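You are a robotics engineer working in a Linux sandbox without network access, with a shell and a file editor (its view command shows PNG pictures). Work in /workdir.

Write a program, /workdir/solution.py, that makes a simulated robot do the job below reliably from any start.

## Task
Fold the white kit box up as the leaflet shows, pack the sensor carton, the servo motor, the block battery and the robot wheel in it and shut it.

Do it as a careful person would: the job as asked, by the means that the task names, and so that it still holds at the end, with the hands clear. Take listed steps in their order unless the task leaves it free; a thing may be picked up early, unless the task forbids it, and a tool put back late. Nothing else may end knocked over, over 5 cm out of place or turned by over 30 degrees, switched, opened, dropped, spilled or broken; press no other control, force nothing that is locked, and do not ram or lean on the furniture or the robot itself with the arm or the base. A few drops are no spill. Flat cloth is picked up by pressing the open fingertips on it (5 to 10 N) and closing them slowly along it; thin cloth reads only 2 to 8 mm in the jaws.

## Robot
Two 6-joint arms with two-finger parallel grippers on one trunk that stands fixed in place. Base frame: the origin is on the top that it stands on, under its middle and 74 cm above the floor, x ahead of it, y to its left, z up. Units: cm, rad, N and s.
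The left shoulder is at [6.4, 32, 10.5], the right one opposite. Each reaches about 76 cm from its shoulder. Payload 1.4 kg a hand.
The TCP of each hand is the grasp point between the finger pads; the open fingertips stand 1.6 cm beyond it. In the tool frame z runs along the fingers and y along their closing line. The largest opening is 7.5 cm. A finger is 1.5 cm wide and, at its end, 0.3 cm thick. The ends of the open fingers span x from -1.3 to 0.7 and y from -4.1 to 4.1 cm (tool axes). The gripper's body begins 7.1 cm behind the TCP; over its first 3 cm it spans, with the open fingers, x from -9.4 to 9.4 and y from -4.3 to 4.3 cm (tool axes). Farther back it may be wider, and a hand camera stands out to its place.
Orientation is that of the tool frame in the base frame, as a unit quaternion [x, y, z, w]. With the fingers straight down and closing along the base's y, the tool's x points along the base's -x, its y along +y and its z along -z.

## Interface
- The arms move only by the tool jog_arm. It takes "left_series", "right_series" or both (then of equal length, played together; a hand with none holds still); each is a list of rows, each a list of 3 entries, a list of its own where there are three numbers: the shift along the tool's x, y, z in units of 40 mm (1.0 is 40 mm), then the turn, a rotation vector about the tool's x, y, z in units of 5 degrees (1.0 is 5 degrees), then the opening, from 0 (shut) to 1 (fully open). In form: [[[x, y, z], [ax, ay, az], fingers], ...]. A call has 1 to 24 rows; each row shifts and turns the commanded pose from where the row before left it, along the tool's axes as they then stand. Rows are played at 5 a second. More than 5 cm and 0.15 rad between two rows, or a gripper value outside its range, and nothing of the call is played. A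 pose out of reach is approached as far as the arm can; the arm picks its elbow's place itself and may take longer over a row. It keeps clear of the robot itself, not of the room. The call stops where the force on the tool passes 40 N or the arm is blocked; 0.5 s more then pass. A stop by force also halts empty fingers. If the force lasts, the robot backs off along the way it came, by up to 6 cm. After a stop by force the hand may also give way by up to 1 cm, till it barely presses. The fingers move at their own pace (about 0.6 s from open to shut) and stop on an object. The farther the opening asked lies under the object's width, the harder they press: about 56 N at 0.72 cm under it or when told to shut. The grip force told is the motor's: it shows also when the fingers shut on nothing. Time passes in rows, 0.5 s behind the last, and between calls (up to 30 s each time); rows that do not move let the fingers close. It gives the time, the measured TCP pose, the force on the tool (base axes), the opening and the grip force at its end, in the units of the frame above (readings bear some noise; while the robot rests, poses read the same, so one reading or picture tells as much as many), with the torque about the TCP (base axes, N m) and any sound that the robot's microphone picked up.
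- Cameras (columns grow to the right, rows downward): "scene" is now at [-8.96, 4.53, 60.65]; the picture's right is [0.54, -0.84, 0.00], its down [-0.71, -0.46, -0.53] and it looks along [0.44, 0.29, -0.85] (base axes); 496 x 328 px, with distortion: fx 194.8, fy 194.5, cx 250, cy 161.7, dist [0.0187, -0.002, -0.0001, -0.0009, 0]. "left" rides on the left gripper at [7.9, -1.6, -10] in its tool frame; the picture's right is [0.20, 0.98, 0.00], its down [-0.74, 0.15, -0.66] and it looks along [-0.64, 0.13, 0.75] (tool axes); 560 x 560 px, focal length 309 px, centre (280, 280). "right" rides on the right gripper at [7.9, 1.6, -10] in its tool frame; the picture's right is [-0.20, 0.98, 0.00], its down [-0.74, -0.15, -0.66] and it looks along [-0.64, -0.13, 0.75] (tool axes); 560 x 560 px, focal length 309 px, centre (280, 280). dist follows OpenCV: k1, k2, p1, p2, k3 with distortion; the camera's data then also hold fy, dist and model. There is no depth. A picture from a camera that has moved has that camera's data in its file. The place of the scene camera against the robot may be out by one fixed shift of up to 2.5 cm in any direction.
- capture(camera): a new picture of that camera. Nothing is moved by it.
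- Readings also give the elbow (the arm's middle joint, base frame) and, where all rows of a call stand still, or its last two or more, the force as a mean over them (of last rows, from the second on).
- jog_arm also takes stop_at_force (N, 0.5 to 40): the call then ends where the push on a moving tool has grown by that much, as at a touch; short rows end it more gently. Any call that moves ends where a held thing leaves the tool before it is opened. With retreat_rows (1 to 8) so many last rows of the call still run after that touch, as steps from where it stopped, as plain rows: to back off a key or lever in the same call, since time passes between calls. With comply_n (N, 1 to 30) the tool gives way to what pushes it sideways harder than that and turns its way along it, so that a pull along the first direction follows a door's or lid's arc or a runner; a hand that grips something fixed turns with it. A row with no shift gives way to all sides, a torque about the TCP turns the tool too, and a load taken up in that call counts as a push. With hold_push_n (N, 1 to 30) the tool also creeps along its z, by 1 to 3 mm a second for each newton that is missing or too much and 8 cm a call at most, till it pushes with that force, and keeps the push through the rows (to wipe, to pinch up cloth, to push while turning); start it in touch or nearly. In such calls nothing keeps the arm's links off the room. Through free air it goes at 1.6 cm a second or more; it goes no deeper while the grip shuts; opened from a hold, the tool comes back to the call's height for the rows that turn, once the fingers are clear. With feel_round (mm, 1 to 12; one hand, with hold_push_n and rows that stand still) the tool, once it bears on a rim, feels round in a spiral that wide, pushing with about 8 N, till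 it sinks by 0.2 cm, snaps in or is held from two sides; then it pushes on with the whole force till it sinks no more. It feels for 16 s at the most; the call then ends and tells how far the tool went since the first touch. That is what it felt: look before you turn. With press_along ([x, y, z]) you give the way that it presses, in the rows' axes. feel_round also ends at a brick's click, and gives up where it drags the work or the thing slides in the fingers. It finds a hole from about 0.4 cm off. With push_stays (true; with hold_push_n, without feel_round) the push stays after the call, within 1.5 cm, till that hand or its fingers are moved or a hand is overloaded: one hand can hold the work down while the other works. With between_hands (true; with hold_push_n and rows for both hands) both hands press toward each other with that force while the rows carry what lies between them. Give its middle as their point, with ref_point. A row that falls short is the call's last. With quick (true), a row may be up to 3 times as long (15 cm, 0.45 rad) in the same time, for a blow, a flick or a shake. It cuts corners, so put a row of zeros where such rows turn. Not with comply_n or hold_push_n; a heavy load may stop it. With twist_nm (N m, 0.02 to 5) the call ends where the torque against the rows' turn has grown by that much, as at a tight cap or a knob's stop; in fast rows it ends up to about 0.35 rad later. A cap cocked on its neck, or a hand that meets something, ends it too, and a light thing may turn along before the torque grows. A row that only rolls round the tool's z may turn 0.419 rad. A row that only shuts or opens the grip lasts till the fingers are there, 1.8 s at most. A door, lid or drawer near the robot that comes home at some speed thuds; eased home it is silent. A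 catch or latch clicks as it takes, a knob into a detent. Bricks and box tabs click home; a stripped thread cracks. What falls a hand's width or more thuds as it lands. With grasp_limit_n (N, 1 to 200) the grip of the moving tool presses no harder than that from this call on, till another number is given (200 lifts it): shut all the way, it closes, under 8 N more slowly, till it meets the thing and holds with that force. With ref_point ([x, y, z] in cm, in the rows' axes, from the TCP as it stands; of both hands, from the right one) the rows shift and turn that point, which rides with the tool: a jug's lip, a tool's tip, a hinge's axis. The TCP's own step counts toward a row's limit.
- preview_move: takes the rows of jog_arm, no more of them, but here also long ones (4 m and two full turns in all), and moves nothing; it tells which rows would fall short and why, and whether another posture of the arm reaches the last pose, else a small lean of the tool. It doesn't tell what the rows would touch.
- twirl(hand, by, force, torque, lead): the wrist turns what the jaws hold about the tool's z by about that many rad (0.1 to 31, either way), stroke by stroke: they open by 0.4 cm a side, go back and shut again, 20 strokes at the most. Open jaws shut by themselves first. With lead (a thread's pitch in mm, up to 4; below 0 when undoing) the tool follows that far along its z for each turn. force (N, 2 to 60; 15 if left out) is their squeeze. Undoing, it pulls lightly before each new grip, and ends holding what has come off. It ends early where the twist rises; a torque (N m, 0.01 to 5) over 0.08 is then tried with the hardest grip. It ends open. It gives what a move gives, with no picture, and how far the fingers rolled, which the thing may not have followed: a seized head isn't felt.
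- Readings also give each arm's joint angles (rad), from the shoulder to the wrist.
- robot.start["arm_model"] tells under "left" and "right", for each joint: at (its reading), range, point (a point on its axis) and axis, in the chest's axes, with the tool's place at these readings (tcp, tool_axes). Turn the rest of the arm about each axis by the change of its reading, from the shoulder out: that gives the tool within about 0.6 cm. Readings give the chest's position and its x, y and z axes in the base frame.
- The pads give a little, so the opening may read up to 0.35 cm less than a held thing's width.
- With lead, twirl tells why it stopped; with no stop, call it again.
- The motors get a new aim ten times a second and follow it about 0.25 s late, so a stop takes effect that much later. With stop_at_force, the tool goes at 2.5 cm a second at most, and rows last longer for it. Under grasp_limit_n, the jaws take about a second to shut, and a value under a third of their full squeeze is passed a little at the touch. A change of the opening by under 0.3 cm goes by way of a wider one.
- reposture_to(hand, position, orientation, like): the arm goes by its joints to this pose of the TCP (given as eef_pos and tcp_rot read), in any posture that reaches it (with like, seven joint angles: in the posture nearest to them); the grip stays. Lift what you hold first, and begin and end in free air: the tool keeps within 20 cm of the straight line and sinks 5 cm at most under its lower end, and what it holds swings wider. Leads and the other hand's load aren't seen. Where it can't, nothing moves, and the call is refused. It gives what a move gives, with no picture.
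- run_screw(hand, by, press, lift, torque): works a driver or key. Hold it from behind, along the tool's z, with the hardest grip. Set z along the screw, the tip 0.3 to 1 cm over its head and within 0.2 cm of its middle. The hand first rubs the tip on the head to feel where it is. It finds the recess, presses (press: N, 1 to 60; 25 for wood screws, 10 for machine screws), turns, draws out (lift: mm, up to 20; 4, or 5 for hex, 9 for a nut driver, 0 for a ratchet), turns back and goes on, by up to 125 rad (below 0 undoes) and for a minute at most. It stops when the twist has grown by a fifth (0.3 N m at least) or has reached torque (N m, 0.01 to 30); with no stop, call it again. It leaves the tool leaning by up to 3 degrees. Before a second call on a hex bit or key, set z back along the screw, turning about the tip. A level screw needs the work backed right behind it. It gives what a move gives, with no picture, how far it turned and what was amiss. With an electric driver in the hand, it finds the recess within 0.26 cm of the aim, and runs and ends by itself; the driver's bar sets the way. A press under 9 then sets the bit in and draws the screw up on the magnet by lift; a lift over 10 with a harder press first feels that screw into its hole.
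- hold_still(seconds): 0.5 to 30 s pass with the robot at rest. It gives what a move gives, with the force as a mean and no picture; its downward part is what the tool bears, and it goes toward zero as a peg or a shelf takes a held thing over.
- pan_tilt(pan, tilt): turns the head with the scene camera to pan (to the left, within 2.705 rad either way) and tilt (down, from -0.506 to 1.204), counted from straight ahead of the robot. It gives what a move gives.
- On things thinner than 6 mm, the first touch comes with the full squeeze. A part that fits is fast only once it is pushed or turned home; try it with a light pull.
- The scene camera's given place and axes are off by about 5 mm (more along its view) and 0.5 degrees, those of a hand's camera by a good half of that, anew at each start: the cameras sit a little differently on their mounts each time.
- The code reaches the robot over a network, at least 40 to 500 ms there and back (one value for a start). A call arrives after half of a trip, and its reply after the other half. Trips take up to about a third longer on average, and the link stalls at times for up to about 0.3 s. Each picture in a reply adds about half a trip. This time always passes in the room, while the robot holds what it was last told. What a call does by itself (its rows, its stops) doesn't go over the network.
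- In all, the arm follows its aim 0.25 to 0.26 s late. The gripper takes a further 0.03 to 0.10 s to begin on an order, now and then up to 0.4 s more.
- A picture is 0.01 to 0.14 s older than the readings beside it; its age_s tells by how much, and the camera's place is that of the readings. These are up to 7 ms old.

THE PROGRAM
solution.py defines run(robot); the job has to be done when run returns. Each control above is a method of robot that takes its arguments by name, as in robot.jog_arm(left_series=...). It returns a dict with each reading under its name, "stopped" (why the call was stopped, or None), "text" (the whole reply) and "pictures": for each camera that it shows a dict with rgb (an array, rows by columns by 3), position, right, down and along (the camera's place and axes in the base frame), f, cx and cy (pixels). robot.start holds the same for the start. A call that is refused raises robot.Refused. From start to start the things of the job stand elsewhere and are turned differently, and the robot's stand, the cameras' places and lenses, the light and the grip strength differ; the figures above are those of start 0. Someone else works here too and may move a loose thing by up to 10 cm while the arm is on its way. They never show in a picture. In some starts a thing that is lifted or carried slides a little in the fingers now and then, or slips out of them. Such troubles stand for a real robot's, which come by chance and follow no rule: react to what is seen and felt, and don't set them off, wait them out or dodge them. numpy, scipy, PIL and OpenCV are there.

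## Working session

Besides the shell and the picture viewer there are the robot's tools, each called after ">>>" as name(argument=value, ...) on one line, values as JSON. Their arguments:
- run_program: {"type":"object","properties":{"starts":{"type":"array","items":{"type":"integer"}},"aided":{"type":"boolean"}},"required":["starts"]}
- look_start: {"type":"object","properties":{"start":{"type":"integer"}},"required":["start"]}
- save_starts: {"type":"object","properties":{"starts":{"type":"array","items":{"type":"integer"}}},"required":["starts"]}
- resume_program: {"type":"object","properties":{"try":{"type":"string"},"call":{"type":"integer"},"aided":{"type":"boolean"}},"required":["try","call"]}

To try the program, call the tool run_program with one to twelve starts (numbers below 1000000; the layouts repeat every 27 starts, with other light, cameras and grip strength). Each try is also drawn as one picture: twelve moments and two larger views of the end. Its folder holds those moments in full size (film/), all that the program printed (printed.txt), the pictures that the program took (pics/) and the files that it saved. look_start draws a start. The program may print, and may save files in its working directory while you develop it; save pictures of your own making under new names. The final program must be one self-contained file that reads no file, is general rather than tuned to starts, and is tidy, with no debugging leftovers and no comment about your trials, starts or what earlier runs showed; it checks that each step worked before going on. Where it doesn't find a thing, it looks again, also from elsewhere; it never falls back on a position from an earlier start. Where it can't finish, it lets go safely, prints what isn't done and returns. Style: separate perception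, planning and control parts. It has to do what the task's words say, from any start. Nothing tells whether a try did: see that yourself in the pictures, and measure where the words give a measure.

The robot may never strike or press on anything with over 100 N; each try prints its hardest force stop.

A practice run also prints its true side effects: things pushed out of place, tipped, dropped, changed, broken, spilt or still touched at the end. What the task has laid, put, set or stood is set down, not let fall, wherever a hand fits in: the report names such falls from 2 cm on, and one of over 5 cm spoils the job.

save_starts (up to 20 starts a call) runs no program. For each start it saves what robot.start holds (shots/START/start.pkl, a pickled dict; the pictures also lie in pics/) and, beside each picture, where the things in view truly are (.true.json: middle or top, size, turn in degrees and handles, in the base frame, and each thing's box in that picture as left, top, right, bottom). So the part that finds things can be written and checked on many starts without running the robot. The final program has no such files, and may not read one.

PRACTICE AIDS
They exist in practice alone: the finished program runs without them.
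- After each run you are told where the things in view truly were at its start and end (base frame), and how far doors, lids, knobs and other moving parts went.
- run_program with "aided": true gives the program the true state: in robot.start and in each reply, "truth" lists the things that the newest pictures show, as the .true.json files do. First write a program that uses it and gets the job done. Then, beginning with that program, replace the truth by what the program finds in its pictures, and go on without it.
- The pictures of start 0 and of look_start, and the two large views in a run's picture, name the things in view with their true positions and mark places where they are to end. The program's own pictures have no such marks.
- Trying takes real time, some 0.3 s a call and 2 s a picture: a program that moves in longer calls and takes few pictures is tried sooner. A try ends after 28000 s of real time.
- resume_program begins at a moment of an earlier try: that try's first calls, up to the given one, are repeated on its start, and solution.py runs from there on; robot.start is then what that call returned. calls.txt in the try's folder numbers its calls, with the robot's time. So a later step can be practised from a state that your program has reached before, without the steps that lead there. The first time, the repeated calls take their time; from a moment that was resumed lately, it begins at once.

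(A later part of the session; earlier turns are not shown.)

```bash
cd /workdir; cat src/c_shapes.py
```

```text
# ------------------------------------------------------------------------------------------------------
# The hands' paths for each fold, in the box frame. A path is a list of legs, each a list of stops: the
# first leg leads from a hover to just short of the card, the last one away from it.
# ------------------------------------------------------------------------------------------------------

CREASE = 1.7  # N cm that each cm of a crease resists with, once it is bent by ELASTIC degrees
ELASTIC = 14


def hanging(blades, lean=(0, 0, 0)):
    """Tool axes with the fingers down and their blades toward `blades`; the wrist then leans by `lean` degrees."""
    return from_rotvec(np.radians(skew(Z) @ lean)) @ frame(-Z, skew(Z) @ blades)


def leans(along, across, out):
    """Leans of the wrist along the direction `out` and across it."""
    return [a * out + b * np.cross(Z, out) for a in along for b in across]


def flank(axes, direction, opening, finger):
    """The line along a finger, or along both shut fingers, that leads in this direction.

    Gives its end at the tip, in the tool frame, and its slope toward the tip, in the box frame.
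    """
    points = []
    for z, back, thick in FINGER_SECTIONS[:2]:
        half = np.array([(FINGER_FRONT - back) / 2, thick / (1 + abs(finger)), 0])
        rim = half * (direction @ axes)
        middle = np.array([FINGER_FRONT - half[0], finger * (opening + thick) / 2, z])
        points.append(middle + half * rim / np.hypot(np.linalg.norm(rim), 0.1 * half[0]))
    slope = points[0] - points[1]
    return points[0], axes @ slope / slope[2]


def push_on(name, angles, rim, inward, bite, axes, force=0.0, gap=0.0, opening=0.0, finger=0):
    """A finger on the outside of a panel, `bite` past the place `rim` on its edge (as the blank lies flat)."""
    R, t = placement(name, angles)
    outside = -R[:, 2]
    point, slope = flank(axes, -outside, opening, finger)
    off_face = max(slope @ outside, 0)
    away = unit(outside - slope * off_face / (slope @ slope))
    depth = slope if off_face > 0 else R @ inward + R @ np.cross(inward, Z) * (slope @ R @ np.cross(inward, Z))
    place = R @ [*rim, 0] + t + bite * depth + gap * away
    place[2] = max(place[2], np.clip(0.36 * (R @ [*rim, 0] + t)[2], 0.25, 0.6))
    return Stop(place, axes, opening, point, -force * away)


def tip_on(name, angles, spot, axes, force=0.0, gap=0.0, opening=0.0, finger=0):
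    """A fingertip on the outside of a panel, at this spot (as the blank lies flat)."""
    R, t = placement(name, angles)
    return Stop(R @ [*spot, -gap] + t, axes, opening, flank(axes, R[:, 2], opening, finger)[0], force * R[:, 2])


def pinch_on(name, angles, spot, axes, opening=0.0):
    """The fingertips on both faces of a panel, at this spot (as the blank lies flat)."""
    R, t = placement(name, angles)
    return Stop(R @ [*spot, CARD / 2] + t, axes, opening)


def from_above(stop, height):
    return stop.but(place=stop.place * [1, 1, 0] + max(height, stop.place[2] + 1.5) * Z, force=np.zeros(3))


CORNERS = ('corner', 1), ('corner', -1)
HOLD_SPOTS = {'bottom': ((-4, 0, 2, 4), (-5, 0, 5)), 'front wall': ((9,), (-4, 0, 4)), 'back wall': ((-9,), (-4, 0, 4)),
              'lid': ((-13.5, -17.5, -21), (-4.5, 0, 4.5))}


@functools.cache
def hold_options(name):
    """Where a hand can press the box down by this panel: places, tool axes, points of the tool, and costs.

    The fingertips press on a flat panel or on a corner of the latched front, the sloping backs of the fingers on the loose wall top.
    """
    if name in CORNERS:
        spots, point = [(HALF_LENGTH - 0.3, name[1] * v, WALL + CARD) for v in (5.8, 6.8)], fingertip(0, 0)
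        axes = [hanging(level(yaw), lean) for lean in [a * X + b * name[1] * Y for a in (0, 12, 24) for b in (8, 16, 25, 35, 43)] for yaw in range(0, 360, 30)]
        costs = [0.4 * abs(a[0, 1]) + abs(a[0, 2]) for a in axes]
    elif name == 'wall top':
        spots = [(HALF_LENGTH - 0.55, v, WALL + 0.5) for v in (-6.2, -5, -3.5, 3.5, 5, 6.2)]
        ways = [(level(yaw + half), sway) for half in (0, 180) for yaw in (-60, -45, -25, 0, 25, 45, 60) for sway in (-25, 0, 25)]
        point = np.array([-0.5, 0, TIP_Z]) - np.outer([1.05 / abs(way[0]) for way, _ in ways], [0.73, 0, 0.68])
        axes = [turn(way, np.radians(sway)) @ hanging(way, (45 if way[0] < 0 else 39) * way) for way, sway in ways]
        costs = [abs(sway) / 60 + 1 - abs(way[0]) for way, sway in ways]
    else:
        spots, point = list(itertools.product(*HOLD_SPOTS[name], [CARD])), fingertip(0, 0)
        tilts = [0 * X] + [size * level(way) for size in (15, 30, 42) for way in range(0, 360, 30)]
        axes = [hanging(level(yaw), lean) for lean in tilts for yaw in range(0, 360, 45)]
        costs = [0.8 * (1 + a[2, 2]) for a in axes]
    return np.repeat(spots, len(axes), 0), np.tile(axes, (len(spots), 1, 1)), np.resize(point, (len(spots) * len(axes), 3)), np.tile(costs, len(spots))


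def hovers(places):
    """The shifts from places where the box is held down to the stops before them, the farthest first."""
    outward = np.sign(places[..., 1:2]) * Y
    if places[..., 2].max() < 1:
        return [0 * outward + 5.7 * Z, 0 * outward + 0.7 * Z]
    return [4 * outward + 3.2 * Z, 0 * outward + 3.2 * Z, 0 * outward + Z]


def way_into(hold):
    """The stops from a hover to a hold."""
    light = hold.but(force=np.zeros(3))
    return [light.shifted(by) for by in hovers(hold.place)] + [light, hold]


class Task:
    """One piece of work on the box: the options for the working hand, each with a cost, and the path of each.

    `outcome` has the angles that hinges are expected to be left at, with their spreads, and `undone` those that
    they spring to if the work fails. With `holder_moves`, the other hand comes or goes while this one is at its last stop.
    """

    hold_on, hold_force, options, backed, least_worth, touching, hands = (), -20 * Z, (), (), -0.6, BLADE_BALLS, HANDS
    hold_clears, slack, dwell, sequel, partner, retry_cost, crosswise = tuple(PANELS), 0.0, 0, None, (), 0.1, False
    undone, holder_moves, fetching = {}, False, {}

    def __init__(self, angles, name):
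        self.name, self.outcome, self.sequels = name, {}, {}
        self.hinges = next((group for group in HINGE_GROUPS if name in group), ())
        self.angles = self.still = dict(angles)
        self.states, self.near, self.facing = [self.angles], np.zeros(3), np.zeros(3)

    def legs(self, *option):
        raise NotImplementedError

    def box_motion(self, path):
        """How the box is shifted and turned at the stops of a path."""
        return 0 * X, np.eye(3)

    def follow_up(self, kind, *arguments):
        """The task of this kind that goes on from here without a break."""
        if arguments not in self.sequels:
            self.sequels[arguments] = kind(self.angles, *arguments)
        return self.sequels[arguments]

    @property
    def after(self):
        return {**self.angles, **{name: angle for name, (angle, _) in self.outcome.items()}}

    def sweep(self):
        """The corners of the card that it raises."""
        moved = [list(PANELS)[i] for hinge in self.hinges for i in CARRIED[hinge]]
        corners = np.vstack([np.zeros(3)] + [panel.outline @ R[:, :2].T + t for panel, R, t, *_ in raised_panels(self.states + [self.after], moved)])
        return corners[corners[:, 2] > 2]

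    def paths(self):
        return [(cost, option, [stop for leg in self.legs(*option) for stop in leg[:-1:3] + leg[-1:]]) for cost, option in self.options]


# Panels with a free edge: a place on the crease, the way out from it, and how far the edge lies.
LEAVES = {'inner wall': ((11.7, 0), X, 4.7), 'flap': ((-23.63, 0), -X, 3.85)}
LEAVES.update({('side', s): ((0, 8.15 * s), s * Y, 4.69) for s in (1, -1)})
LEAVES.update({('wing', s): ((-18.9, 7.72 * s), s * Y, 3.82) for s in (1, -1)})


def free_to_bend(angles, name):
    """Whether no later fold stands in the way of bending a panel far over."""
    return all(angles[ear, name[1]] < 40 for ear in ('front ear', 'back ear')) if name in WALLS else angles['back wall'] + angles['lid'] < 9


class EdgeLift(Task):
    """One finger pins the card short of a crease while the other lifts the edge beyond it by friction.

    The squeeze that lifts is bounded by the friction of the pinning finger, which therefore presses hard.
    """

    FIRST_PRESS, PUSH, SPAN = 18, 5, 6.9
    EFFORTS = (25, 20, 0.012), (27, 22, 0.03), (26, 17, 0.012), (28, 25, 0.03)  # press, squeeze and dip of the outer finger, try after try
    press, squeeze, dip = EFFORTS[0]
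    touching, least_worth, retry_cost = 0, 0, 0.3

    @staticmethod
    def due(angles, name, tries):
        if name == 'inner wall':
            return sum(angles[hinge] for hinge in FRONT_PARTS) < 11 and max(angles[ear] for ear in FRONT_EARS) < 40
        return angles[name] < 11 and free_to_bend(angles, name)

    def __init__(self, angles, name):
        super().__init__(angles, name)
        crease, self.out, self.length = LEAVES[name]
        self.hinges = ('wall top', name) if name == 'inner wall' else (name,)
        self.start, self.end = max(sum(angles[hinge] for hinge in self.hinges), 0), 43 if name in WALLS else 53
        self.outcome = {hinge: (0.4 * self.end / len(self.hinges), 9) for hinge in self.hinges}
        self.inset = self.SPAN - self.length
        self.anchor = self.near = np.array([*crease, CARD]) - self.inset * self.out
        pressed = FRONT_PARTS if name == 'inner wall' else (name,) if name in WALLS else ('back wall', 'lid', name)
        self.backed, self.still = [self.anchor + self.SPAN * self.out], {**angles, **dict.fromkeys(pressed, 0)}
        free = 3.5 if name in WALLS or name == 'flap' else 1.6
        self.options = [(abs(sway) / 12 + abs(along) / 30, (finger, sway, along))
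                        for finger in (1, -1) for sway in (0, -5, 5, -10, 10) for along in (0, -free, free)]

    def edge(self, angle):
        a = np.radians(angle)
        return np.array([self.inset + self.length * np.cos(a), self.length * np.sin(a)]) + CARD / 2 * np.array([np.sin(a), -1 - np.cos(a)])

    def legs(self, finger, sway, along):
        def stop(tilt, opening, press=0.0, share=0.0, shut=False):
            axes = turn(self.out, np.radians(sway)) @ frame(self.out * np.sin(tilt) - Z * np.cos(tilt), self.out * finger)
            between_tips = finger * opening * share * Y
            return Stop(self.anchor + along * np.cross(Z, self.out) + axes @ between_tips, axes, spans[-1] - 1.2 if shut else min(opening, FULL_OPENING),
                        fingertip(-finger, opening) + between_tips, -press * Z - self.PUSH * shut * self.out)

        flat = np.arctan2(-CARD, self.edge(self.start)[0])
        bite = self.edge(self.start) @ [-np.sin(flat), np.cos(flat)]
        edges = [self.edge(angle) for angle in np.arange(self.start, self.end + 1, 3)]
        tilts = [np.arctan2(e[1], e[0]) - np.arcsin(bite / np.linalg.norm(e)) for e in edges]
        spans = [e @ [np.cos(tilt), np.sin(tilt)] for e, tilt in zip(edges, tilts)]
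        ready, seated, free = stop(flat, FULL_OPENING), flat - self.dip, stop(tilts[-1], FULL_OPENING)
        pinned = stop(seated, FULL_OPENING, self.FIRST_PRESS, 0.15)
        gripping = [stop(seated, spans[0], press, 0.15, True) for press in np.linspace(self.FIRST_PRESS, self.press, 3)]
        braced = [pinned.but(force=pinned.force - push * self.out) for push in np.arange(1, self.PUSH + 0.1, 0.8)]
        return [[ready.shifted(6 * Z), ready.shifted(0.6 * Z)], through([ready.shifted(0.6 * Z), ready, pinned]) + braced, gripping[:1], gripping[1:],
                [stop(tilt, span, self.press, 0, True) for tilt, span in zip(tilts[1:], spans[1:])],
                [stop(tilts[-1], spans[-1] + more, press) for more, press in ((0.3, 20), (0.7, 15), (1.1, 9), (1.1, 4))] +
                [free.shifted(0.3 * Z), free.shifted(4 * Z)]]


class Overbend(Task):
    """Takes a panel that is off the table far past upright, so that it springs back to about upright.

    The flap is only brought upright: it has to keep its spring.
    """

    @staticmethod
    def due(angles, name, tries):
        least = 70 if name in WALLS else (34 if name == 'flap' else 90) - 2 * max(tries - 2, 0)
        return angles[name] < least and free_to_bend(angles, name)

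    def __init__(self, angles, name):
        super().__init__(angles, name)
        self.end, self.rest, self.dwell = (139, 83, 22) if name in WALLS else (86, 44, 0) if name == 'flap' else (178, 99, 6)
        self.hold_on = ('bottom' if name in WALLS else 'lid',)
        self.outcome = {name: (self.rest, 12), **{ear: (angles[ear], 5) for ear in FRONT_EARS + BACK_EARS if PANELS[ear].parent == name}}
        crease, self.out, self.length = LEAVES[name]
        self.width = np.ptp(PANELS[name].outline @ np.cross(self.out, Z)[:2])
        self.near, self.rim = np.array([*crease, 0]), crease + self.length * self.out[:2]
        self.states = [{**angles, name: angle} for angle in np.linspace(angles[name], self.end, 5)]
        scoop = np.interp(angles[name], (12, 45), (28, 15))
        self.options = [(abs(out - scoop) / 40 + abs(across) / 80 + (blades % 180 > 0) / 10, (blades, out, across))
                        for blades in range(0, 181, 45) for out in (8, 18, 28) for across in (-30, -15, 0, 15, 30)]

    def legs(self, blades, out, across):
        def at(angle, **how):
            beside, lean = np.cross(self.out, Z), np.interp(angle, (50, 130), (out, min(out, 15)))
            axes = hanging(turn(Z, np.radians(blades)) @ beside, lean * self.out + across * beside)
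            return push_on(self.name, {**self.angles, self.name: angle}, self.rim, -self.out, 1.25, axes, **how)

        start, torque = self.angles[self.name], CREASE * self.width
        levers = (15, 70, 100), (0.6 * self.length, self.length, self.length - 0.9)
        arc = [at(a, force=torque * min(1, 0.25 + (a - start) / max(start, ELASTIC + 0.6 * start)) / np.interp(a, *levers))
               for a in np.linspace(start, self.end, int((self.end - start) / 8) + 2)]
        back = [at(a, force=torque * share / self.length) for a, share in np.linspace((self.end, 0.7), (min(self.rest + 2, 85), 0), 6)[1:]]
        touch, clear = at(start), at(min(self.rest - 3, 70), gap=0.8).shifted(2 * (self.rest < 60) * self.out)
        ready = touch.shifted(2.2 * self.out)
        return [[from_above(ready.shifted(self.out), 7), ready], between(ready, touch, 0.8), arc, back + [clear, from_above(clear, 7)]]


class EarFold(Task):
    """A fingertip sweeps an ear round. It pushes low and leans off the card, so that the side hardly tilts."""

    hold_force, end = -14 * Z, 162

    @staticmethod
    def due(angles, name, tries):
        return angles[name] < (60 if tries else 68) and angles['front wall' if name in FRONT_EARS else 'back wall'] < 25

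    def __init__(self, angles, name):
< truncated lines 273-393 >
...g @ [-np.sin(lean), -s * np.cos(lean), 0], -s * wing[:, 2])
            lift = placement('lid', angles)[0][:, 2] * min(len(stops), 2.5)
            stops.append(pinch_on(('wing', s), {**angles, **bend}, (-18.5, 9.2 * s), axes).but(force=lift))
        ready, rest = stops[0].but(opening=3.0), stops[4].but(force=np.zeros(3))
        free = rest.but(opening=3.0)
        return [[from_above(ready, 7), ready], stops[:1] * 2, stops, stops[-2:4:-1] + [rest, free, free, free.backed(5)]]


class LidSwing(Task):
    """A finger behind the lid brings the back wall upright and swings the lid on, till both have turned by `end`.

    It pushes upward as much as it can: a level push would bend the lid's crease before that of the back wall.
    """

    hold_on, dwell, crosswise = ('bottom',), 6, True
    options = [(abs(v) / 10 + abs(across) / 60 + abs(out - 42) / 50 + (blades % 180 > 0) / 5, (blades, v, out, across))
               for blades in range(0, 181, 45) for v in (-4, 0, 4) for out in (30, 42) for across in (-35, -18, 0, 18, 35)]

    @staticmethod
    def due(angles, name, tries):
        return angles['back wall'] < 33 and angles['lid'] < 25

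    def __init__(self, angles, name, end=106):
        super().__init__(angles, name)
        self.outcome = {'back wall': (45, 10), 'lid': (3, 8)}
        self.start, self.end, self.near = angles['back wall'] + angles['lid'], end, np.array([-2, 0, 0])
        self.states = [self.swung(total) for total in np.linspace(self.start, end, 16)]
        self.still = {**angles, 'flap': 100} if self.start < 60 else {**angles, 'back wall': 0, 'lid': 0}

    def swung(self, total):
        wall = min(total - self.angles['lid'] - min((total - self.start) / 2, 8), 90)
        return {**self.angles, 'back wall': wall, 'lid': total - wall}

    def at(self, total, option, **how):
        blades, v, out, across = option
        axes = hanging(turn(Z, np.radians(blades)) @ Y, -np.interp(total, (70, 110), (out, 30)) * X + across * Y)
        stop = push_on('lid', self.swung(total), (-23.63, v), X, np.interp(total, (20, 85), (2.2, 5)), axes, **how)
        return stop.shifted((v - stop.place[1]) * Y)

    def arc(self, start, end, option, **how):
        return [self.at(total, option, **how) for total in np.linspace(start, end, int(abs(end - start) / 4) + 2)]

    def approach(self, option):
        ready = self.at(self.start, option, gap=1.3)
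        clear = ready.backed(np.interp(self.start, (50, 90), (4, 1)))
        return [from_above(clear, 7), clear, ready]

    def legs(self, *option):
        clear = self.at(45, option, gap=1.5)
        return [self.approach(option), self.arc(self.start, self.end, option, force=2),
                self.arc(self.end, 45, option)[1::2] + [clear, clear.backed(5)]]


def over_lid(blades, across, back):
    """Tool axes with the blades along the lid's hinge, and the wrist leaning along it and backward by so many degrees."""
    return turn(Y, -np.radians(back)) @ hanging(blades * Y, -across * blades * Y)


class LidShut(LidSwing):
    """The leading finger of the open hand swings the lid on, till the hand that holds a corner down has to make way.

    A lid that has been shut before is pushed next to its hinge till the back wall stands, or its wings would land on the ears.
    """

    hold_on, hold_force, hold_clears, dwell = CORNERS, -22 * Z - 4 * X, LID_PARTS, 4
    undone, holder_moves = {name: (angle, 12) for name, angle in SPRUNG_LID.items()}, True
    options = [(abs(v) / 8 + abs(across) / 60 + abs(out - 42) / 50, (blades, v, across, out))
               for blades in (1, -1) for v in (-3, 0, 3) for across in (-18, 0, 18, 33) for out in (30, 42)]

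    @staticmethod
    def due(angles, name, tries):
        return angles['back wall'] + angles['lid'] < 171

    def __init__(self, angles, name):
        super().__init__(angles, name, max(angles['back wall'] + angles['lid'], 180 - Tucking.AJAR))
        self.outcome, self.sprung = {'back wall': (87, 3), 'lid': (92, 6), 'flap': (88, 4)}, angles['lid'] > 25
        self.states += [{**state, 'flap': 0} for state in self.states[8:]]
        self.still = {**angles, 'back wall': 0, 'lid': 0}

    def sequel(self, hand, option):
        return self.follow_up(LidPress, hand, *option[:3])

    def at(self, total, option, **how):
        blades, v, across, out = option
        axes = over_lid(blades, across, np.interp(total, (70, 110, 135, 154), (out, 30, 30, 38)))
        bite = np.interp(total, *(((144, 154), (11, 7.1)) if self.sprung else ((20, 85, 105, 150), (2.2, 5, 5, 7.1))))
        opening = np.interp(total, (110, 140), (4.5 if self.sprung else FULL_OPENING, FULL_OPENING))
        stop = push_on('lid', self.swung(total), (-23.63, v), X, bite, axes, opening=opening, finger=int(np.sign(axes[0, 1])), **how)
        force = stop.force * np.interp(total, (90, 120, 154), (1, 1.5, 2)) + np.linalg.norm(stop.force) * (bite > 9) * X
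        return stop.but(force=force).shifted((v - stop.place[1]) * Y)

    def legs(self, *option):
        arc = self.arc(self.start, self.end, option, force=2.2)
        return [self.approach(option), arc[:1] + through(arc, 1.2)]


class Tucking(Task):
    """What both hands go by while the flap is tucked in. The flap holds the lid shut by its spring, so it is bent no farther than it has to be."""

    AJAR, LOWERED, FOLDED, ENTERED = 26, 20, 24, 12  # the lid's tilt, step by step
    TUCKED, SQUEEZE, PUSH = 104, 8.5, 17  # the flap's angle as it enters, the force that takes it there, and that on the lid
    TRIES = (0, 0), (0.3, 0.3), (-0.2, 0.5), (0.6, 0.7)  # how much higher the hands keep, and how much farther they push the flap

    def __init__(self, angles, hand, v):
        super().__init__(angles, 'lid')
        self.hands, self.v, self.flap = (hand,), v, np.clip(angles['flap'], 35, 60)
        self.still = self.ajar(self.LOWERED, self.flap)

    def ajar(self, tilt, flap=90):
        return {**self.angles, 'back wall': 89, 'lid': 91 - tilt, 'flap': flap}

    def course(self):
        """The states of the box, each with the squeeze between the hands and the push on the lid.

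        First the flap is folded in, then it goes down, and then the squeeze ends.
        """
        folded, entered = (self.FOLDED, self.TUCKED, self.SQUEEZE, 7), (self.ENTERED, self.TUCKED, self.SQUEEZE, self.PUSH)
        legs = ([*np.linspace((self.LOWERED, self.flap, 0.5, 4), folded, 14), folded], np.linspace(folded, entered, 12),
                np.linspace(entered, (*entered[:2], 1, self.PUSH - 1), 10))
        return [[(self.ajar(tilt, flap), *forces) for tilt, flap, *forces in leg] for leg in legs]


class LidPress(Tucking):
    """The hand straddles the lid's hinge: one finger keeps the lid down, the other keeps the back wall from springing back."""

    SPAN, BACKED_AT = 5.9, (-6.85, 3.5)
    options = [(0, ())]

    def __init__(self, angles, hand, blades, v, across):
        super().__init__(angles, hand, v)
        self.way = blades, across

    def sequel(self, hand, option):
        tuck = self.follow_up(FlapTuck, OTHER[hand], self.v)
        _, _, folding, entering, *_ = self.legs()
        tuck.partner = folding[::6] + entering[4::5]
        return tuck

    def legs(self):
        def at(angles, squeeze=0.0, down=0.0, opening=self.SPAN):
            lean = 105 - angles['lid']
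            axes, (along, up, _) = over_lid(*self.way, lean), self.SPAN * level(lean)
            return Stop((self.BACKED_AT[0] + along, self.v, self.BACKED_AT[1]), axes, opening,
                        fingertip(np.sign(axes[0, 1]), opening) - up * axes[2], squeeze * X - down * Z)

        ajar, entered, shut = self.ajar(self.AJAR), self.ajar(self.ENTERED), self.ajar(0)
        free = at(self.ajar(8), opening=FULL_OPENING).shifted(-0.4 * X)
        return [[at(ajar, 4, 3.5, opening) for opening in np.linspace(FULL_OPENING, self.SPAN, 4)] + [at(ajar, squeeze, 3.5) for squeeze in (4, 4, 0.5)],
                between(at(ajar, 0.5, 3.5), at(self.still, 0.5, 3.5), 1, 0.03), *([at(*step) for step in leg] for leg in self.course),
                between(at(entered, 2, 11), at(shut, 2, 7), 0.2, 0.03),
                between(at(shut, 2, 5), at(shut), 0.2) + [free, free, free.shifted(3 * Z - 9 * X)]]


class FlapTuck(Tucking):
    """The flat of the shut fingers folds the flap in by its edge, and guides it down behind the front wall."""

    HEIGHTS = 5.6, 6.0, 5.6  # of the fingertips: under the flap's edge, clear of the front wall, and on top of it
    options = [(abs(across - 10) / 80, (blades, across)) for blades in (1, -1) for across in (-5, 5, 15, 30)]

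    def legs(self, blades, across):
        def at(height, angles, squeeze=0.0, down=0.0):
            R, t = placement('flap', angles)
            edge = R @ [-27.48, 0, 0] + t
            return Stop((edge[0] + 0.3, self.v, height), over_lid(blades, across, -5.5), 0.0, force=(-squeeze, 0, 0.2 * squeeze * (down > 9)))

        under, clear, on_top = self.HEIGHTS
        folding, entering, easing = ([at(height, *step) for height, step in zip(np.linspace(*heights, len(leg)), leg)]
                                     for heights, leg in zip(((under, clear), (clear, on_top), (on_top, on_top)), self.course))
        ready = at(under, self.still).shifted(1.6 * X)
        hover = from_above(ready.shifted(X), 9.5)
        return [[hover, ready], folding, entering, easing, [easing[-1].shifted(3 * X + Z), hover]]


class Slide(Task):
    """Takes a wall between the fingers and slides the box through these poses, given in its own present frame."""

    def __init__(self, angles, poses, walls=(*WALLS, 'front wall')):
        super().__init__(angles, 'box')
        self.poses, self.still = poses, {name: angles[name] for name in LID_PARTS if angles['back wall'] > 9}
        walls = [name for name in walls if angles[name] > 60]
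        self.options = [(abs(lean) / 40 + 1.2 * (name == 'front wall'), (name, blades, lean))
                        for name in walls for blades in (1, -1) for lean in (-30, -15, 0, 15, 30)]

    def box_motion(self, path):
        spins = np.array([stop.axes @ path[0].axes.T for stop in path])
        return ([stop.place for stop in path] - spins @ path[0].place)[:, None] * [1, 1, 0], spins

    def legs(self, name, blades, lean):
        along, middle = (Y, (HALF_LENGTH - 0.35) * X) if name == 'front wall' else (X, name[1] * (HALF_WIDTH + 0.1) * Y)
        grip = Stop(middle + 2.4 * Z - blades * along, hanging(blades * along, lean * along), 0.0)
        lift = -0.1 if name == 'front wall' else 0.2  # a pull on the front wall would draw its tabs
        way = [grip.seen_from(np.array([u, v, lift]), turn(Z, yaw)) for u, v, yaw in self.poses]
        ready, down = grip.but(opening=4.0), way[-1].shifted(-max(lift, 0) * Z)
        free = down.but(opening=3.5)
        return [[from_above(ready, 7), ready], [grip, grip], through([grip] + way, 1.5, 0.08) + [down], [free, free, from_above(free, 7)]]


class Square(Slide):
    """Sets a side upright by shutting the fingers on it."""

    @staticmethod
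    def due(angles, name, tries):
        return abs(angles[name] - 90) > (13 + 2 * tries if tries else 5) and angles['front wall'] < 65

    def __init__(self, angles, name):
        super().__init__({**angles, name: 90}, np.zeros((1, 3)), [name])
        self.name, self.outcome = name, {name: (87, 4)}


class Part:
    """A part to pack, as last seen: the middle of its underside and its axes, length first, in the base frame."""

    def __init__(self, name, place, yaw):
        self.name, self.place, self.axes = name, np.array(place, float), turn(Z, yaw)
        self.size, self.slot = (np.array(values) for values in PARTS[name])
        self.round = self.size[0] == self.size[1]

    def seen_at(self, place, yaw):
        """The same part at a new place, and by how much it has turned; a half turn makes no difference."""
        before = np.arctan2(self.axes[1, 0], self.axes[0, 0])
        turned = 0 if self.round else (yaw - before + np.pi / 2) % np.pi - np.pi / 2
        return Part(self.name, place, before + turned), abs(turned)

    def packed(self, origin, heading):
        """Whether it lies in the box, clear of where the wings and the flap go."""
        rim = self.place + 2.4 * np.array([level(a) for a in range(0, 360, 30)]) if self.round else self.corners()
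        u, v, _ = ((rim - origin) @ heading).T
        return -6.6 < u.min() and u.max() < 5.2 and abs(v).max() < 7.3

    def across(self, yaw):
        return self.size[0] if yaw % 180 else self.size[1]

    def narrowest(self, yaw):
        """The least that the fingers may span on it: they can miss the servo's thin flange."""
        return self.across(yaw) - 1.45 * (self.name == 'servo motor' and yaw % 180 > 0)

    def grip(self, yaw, lean):
        """The stop that takes it, in its own frame, with the fingers still open."""
        return Stop(0.45 * Z, hanging(level(yaw), lean * level(yaw)), min(self.across(yaw) + 2.4, FULL_OPENING))

    def corners(self):
        return self.place + block(self.size) @ self.axes.T


class Pack(Task):
    """Sets a part down at its place in the box, with its length across the box."""

    HEIGHT, touching, least_worth, slack = 7.6, 0, -0.6, 0.6

    def __init__(self, angles, part, hand, grips):
        super().__init__(angles, part.name)
        self.part, self.hands = part, (hand,)
        turns = range(0, 360, 30) if part.round else (90, 270)
        self.options = [(cost + 0.3 * abs(level(yaw + by)[1]), (yaw, lean, by)) for cost, (yaw, lean), _ in grips for by in turns]
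        self.fetching = {option: balls for _, option, balls in grips}

    def legs(self, yaw, lean, by):
        grip = self.part.grip(yaw, lean)
        free = grip.seen_from(np.array([*self.part.slot, CARD]), turn(Z, np.radians(by))).but(opening=self.part.across(yaw) + 0.7)
        down = free.but(opening=self.part.narrowest(yaw) - 1.4)
        return [[from_above(down, self.HEIGHT), down.shifted(1.2 * Z)], through([down.shifted(1.2 * Z), down, down.but(force=-3 * Z)], 0.4),
                [down, free, free, free, from_above(free, self.HEIGHT)]]


# The folds before packing, stage by stage. The panels of one stage may be taken in any order.
STAGES = ((WALLS, (EdgeLift, Overbend)), (('inner wall',), (EdgeLift,)), (FRONT_EARS + BACK_EARS, (EarFold,)), (WALLS, (Square,)),
          (('front wall',), (FrontRoll,)), (LID_EDGES, (EdgeLift, Overbend)), (('back wall',), (LidLift, LidSwing)))


LAST_STAGE = ('lid',), (LidShut,)


def agenda(angles, stages, first, tries):
    """The tasks that are left of these stages, beginning with the panel `first`."""
    for names, kinds in stages:
        for name, kind in itertools.product(sorted(names, key=lambda name: name != first), kinds):
            if kind.due(angles, name, tries[kinds, name]):
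                task = kind(angles, name)
                angles = task.after
                yield task
```

```bash
cd /workdir; sed -n 272,394p src/c_shapes.py
```

```text
    def __init__(self, angles, name):
        super().__init__(angles, name)
        self.mirror, side = np.array([1 if name in FRONT_EARS else -1, name[1], 0]), ('side', name[1])
        self.outcome = {name: (84, 12), side: (angles[side], 6)}
        self.states = [{**angles, name: angle} for angle in np.linspace(angles[name], self.end, 6)]
        self.hold_on, self.near = ('bottom', 'back wall' if self.mirror[0] > 0 else 'front wall'), 3 * self.mirror
        self.facing = self.mirror * X
        self.options = [(np.linalg.norm(lean) / 50 + abs(blades) / 200, (blades, lean))
                        for blades in (0, 15, -15) for lean in leans((-10, 5, 20), (-15, 0, 15), X)]

    def legs(self, blades, lean):
        def at(angle, **how):
            angles, toward, leaning = {**self.angles, self.name: angle}, level(blades) * self.mirror, lean * self.mirror
            outside = -placement(self.name, angles)[0][:, 2]
            overhang = np.degrees(np.arctan(flank(hanging(toward, leaning), -outside, 0, 0)[1] @ outside))
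            leaning = leaning + max(0, overhang + np.interp(angle, (50, 90, 140), (6, -6, 2))) * unit(outside * [1, 1, 0])
            return tip_on(self.name, angles, (10.8, 8.85) * self.mirror[:2], hanging(toward, leaning), **how)

        start, rest = self.angles[self.name], max(self.end / 2, self.angles[self.name])
        arc = [at(a, force=a / 60) for a in np.linspace(start, self.end, int((self.end - start) / 9) + 2)]
        ready, clear = at(start, gap=1.3), at(rest - 10, gap=0.6)
        return [[from_above(ready, 7), ready], arc, [at(a) for a in np.linspace(self.end - 10, rest, 7)] + [clear, from_above(clear, 7)]]


class FrontRoll(Task):
    """Rolls front wall, wall top and inner wall up over the ears, and squeezes them into a double wall.

    Once the front wall stands, one finger pushes the inner wall over and down while the other comes to back the front wall.
    An inner wall that has been bent before is too limp to raise the front wall by; then the backing finger raises that.
    """

    hold_on, hold_force, least_worth, crosswise = ('bottom',), -22 * Z, -0.7, True
    undone, holder_moves = {'front wall': (55, 15), 'wall top': (30, 15), 'inner wall': (65, 15)}, True
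    # The leading fingertip's u and z, the share of the lean that is left, the opening, and the push along u and z.
    OVER_AND_DOWN = ((5.6, 7.5, 1, 4.4, -4, -1.5), (4.8, 7.0, 1, 4.2, -3.5, -4), (4.2, 6.3, 1, 3.7, -2.7, -5.5), (3.8, 5.3, 1, 3.5, -2, -7),
                     (3.7, 4.2, 0.9, 3.8, -1.5, -8), (4.0, 3.1, 0.5, 3.2, -0.5, -7), (4.7, 2.2, 0.1, 2.2, 0, -3))

    @staticmethod
    def due(angles, name, tries):
        return angles['front wall'] < 75 or angles['wall top'] + angles['inner wall'] < 150

    def __init__(self, angles, name):
        super().__init__(angles, name)
        self.outcome = {'front wall': (90, 2), 'wall top': (82, 3), 'inner wall': (97, 3), **dict.fromkeys(WALLS + FRONT_EARS, (89, 2))}
        self.still, self.limp = {**angles, **dict.fromkeys(FRONT_PARTS, 0)}, angles['wall top'] + angles['inner wall'] > 57
        self.states, self.near = [self.raised(wall) for wall in np.linspace(angles['front wall'], 90, 5)], np.array([-4, 0, 0])
        self.options = [(abs(v) / 4 + (across / 27) ** 2 + cost, (blades, v, out, across)) for blades in (1, -1) for v in (-2, 0, 2)
                        for out, cost in (((40, 0), (33, 0.3)) if self.limp else ((28, 0), (22, 0.3))) for across in (-30, -15, 0, 15, 30)]

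    def sequel(self, hand, option):
        return self.follow_up(FrontLatch, hand, *option[:2])

    def raised(self, wall):
        give = min((wall - self.angles['front wall']) / 2, 8 * (not self.limp))
        return {**self.angles, 'front wall': wall, **{name: self.angles[name] + give for name in FRONT_PARTS[1:]}}

    def legs(self, blades, v, out, across):
        def axes(share):
            return hanging(blades * Y, share * out * X + across * Y)

        def at(wall, **how):
            if self.limp:
                rim = np.interp(self.angles['wall top'] + self.angles['inner wall'], (65, 100), (11.9, 10.9))
                return push_on('front wall', self.raised(wall), (rim, v), -X, 0.85, axes(1), opening=FULL_OPENING, finger=-finger, **how)
            return push_on('inner wall', self.raised(wall), (16.4, v), -X, np.interp(wall, (10, 50), (1.3, 2)), axes(1),
                           opening=np.interp(wall, (20, 60), (0, 4.4)), finger=finger, **how)

        finger, start, end = -int(np.sign(axes(1)[0, 1])), self.angles['front wall'], 90 if self.limp else 84
        forces = ((start, 90), (1, 5.7)) if self.limp else (start + np.array([0, 8, 70]), (1.5, 4, 3))
        up = [at(wall, force=np.interp(wall, *forces)) for wall in np.linspace(start, end, int(abs(end - start) / 5) + 2)]
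        over = [Stop((u, v, z), axes(share), opening, fingertip(finger, opening), (along - 1.5 * self.limp, 0, down))
                for u, z, share, opening, along, down in self.OVER_AND_DOWN[3 * self.limp:] if u < max(up[-1].place[0], 4.75)]
        if self.limp:
            across_top = [up[-1].but(opening=opening, point=up[-1].point + finger * (FULL_OPENING - opening) / 2 * Y) for opening in np.linspace(7, 3.8, 9)]
        else:
            across_top, over = through(up[-1:] + over[:-4], 0.6), over[-4:]
        ready = at(start, gap=2.2)
        return [[from_above(ready, 7 + 2 * self.limp), ready], [at(start, gap=1.1), at(start)], up, across_top,
                through(across_top[-1:] + over, 0.4), [FrontLatch.pinch(blades, v, across)] * 3]


class FrontLatch(Task):
    """One hand keeps the double wall together while the other presses its top down, till the tabs catch."""

    hold_on, hold_force, hold_clears, holder_moves = ('wall top',), -28 * (Z + 0.2 * X), WALLS + BACK_EARS, True

    def __init__(self, angles, hand, blades, v, across=0):
        super().__init__({**angles, **dict.fromkeys(FRONT_PARTS, 90)}, 'wall top')
        self.still, self.near, self.hands = {}, HALF_LENGTH * X, (hand,)
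        self.options = [(abs(blades * lean - across) / 80 + (lean > 20) / 4, (blades, v, blades * lean)) for lean in (-40, -30, -15, 0, 15, 28)]

    @staticmethod
    def pinch(blades, v, across):
        return Stop([HALF_LENGTH - 0.36, v, 2.2], hanging(blades * Y, across * Y), 0.0)

    def legs(self, *option):
        return [[self.pinch(*option)]]


class LidLift(Task):
    """Takes a standing wing between the fingers and lifts the lid by it, so far that it stays off the table.

    Where the hand turns less than the lid does, the wing pivots between the pads.
    """

    hold_on, hold_force = ('bottom',), -22 * Z
    options = [((first - last) / 70, (s, first, last)) for s in (1, -1) for first in (-40, -25, -10, 5) for last in {first, -40, -55} if last <= first]

    @staticmethod
    def due(angles, name, tries):
        return angles['back wall'] < 11

    def __init__(self, angles, name):
        super().__init__(angles, name)
        self.near, self.outcome = np.array([-3, 0, 0]), {'back wall': (20, 8), 'lid': (1, 5)}
        self.states = [{**angles, 'back wall': wall, 'lid': lid} for wall, lid in np.linspace((angles['back wall'], angles['lid']), (48, 7), 11)]

    def legs(self, s, first, last):
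        stops, bend = [], {('wing', s): np.clip(self.angles['wing', s], 90, 105)}
        for angles, lean in zip(self.states, np.radians(np.linspace(first, last, len(self.states)))):
            wing = placement(('wing', s), {**angles, **bend})[0]
            axes = frame(wing @ [-np.sin(lean), -s * np.cos(lean), 0], -s * wing[:, 2])
            lift = placement('lid', angles)[0][:, 2] * min(len(stops), 2.5)
```

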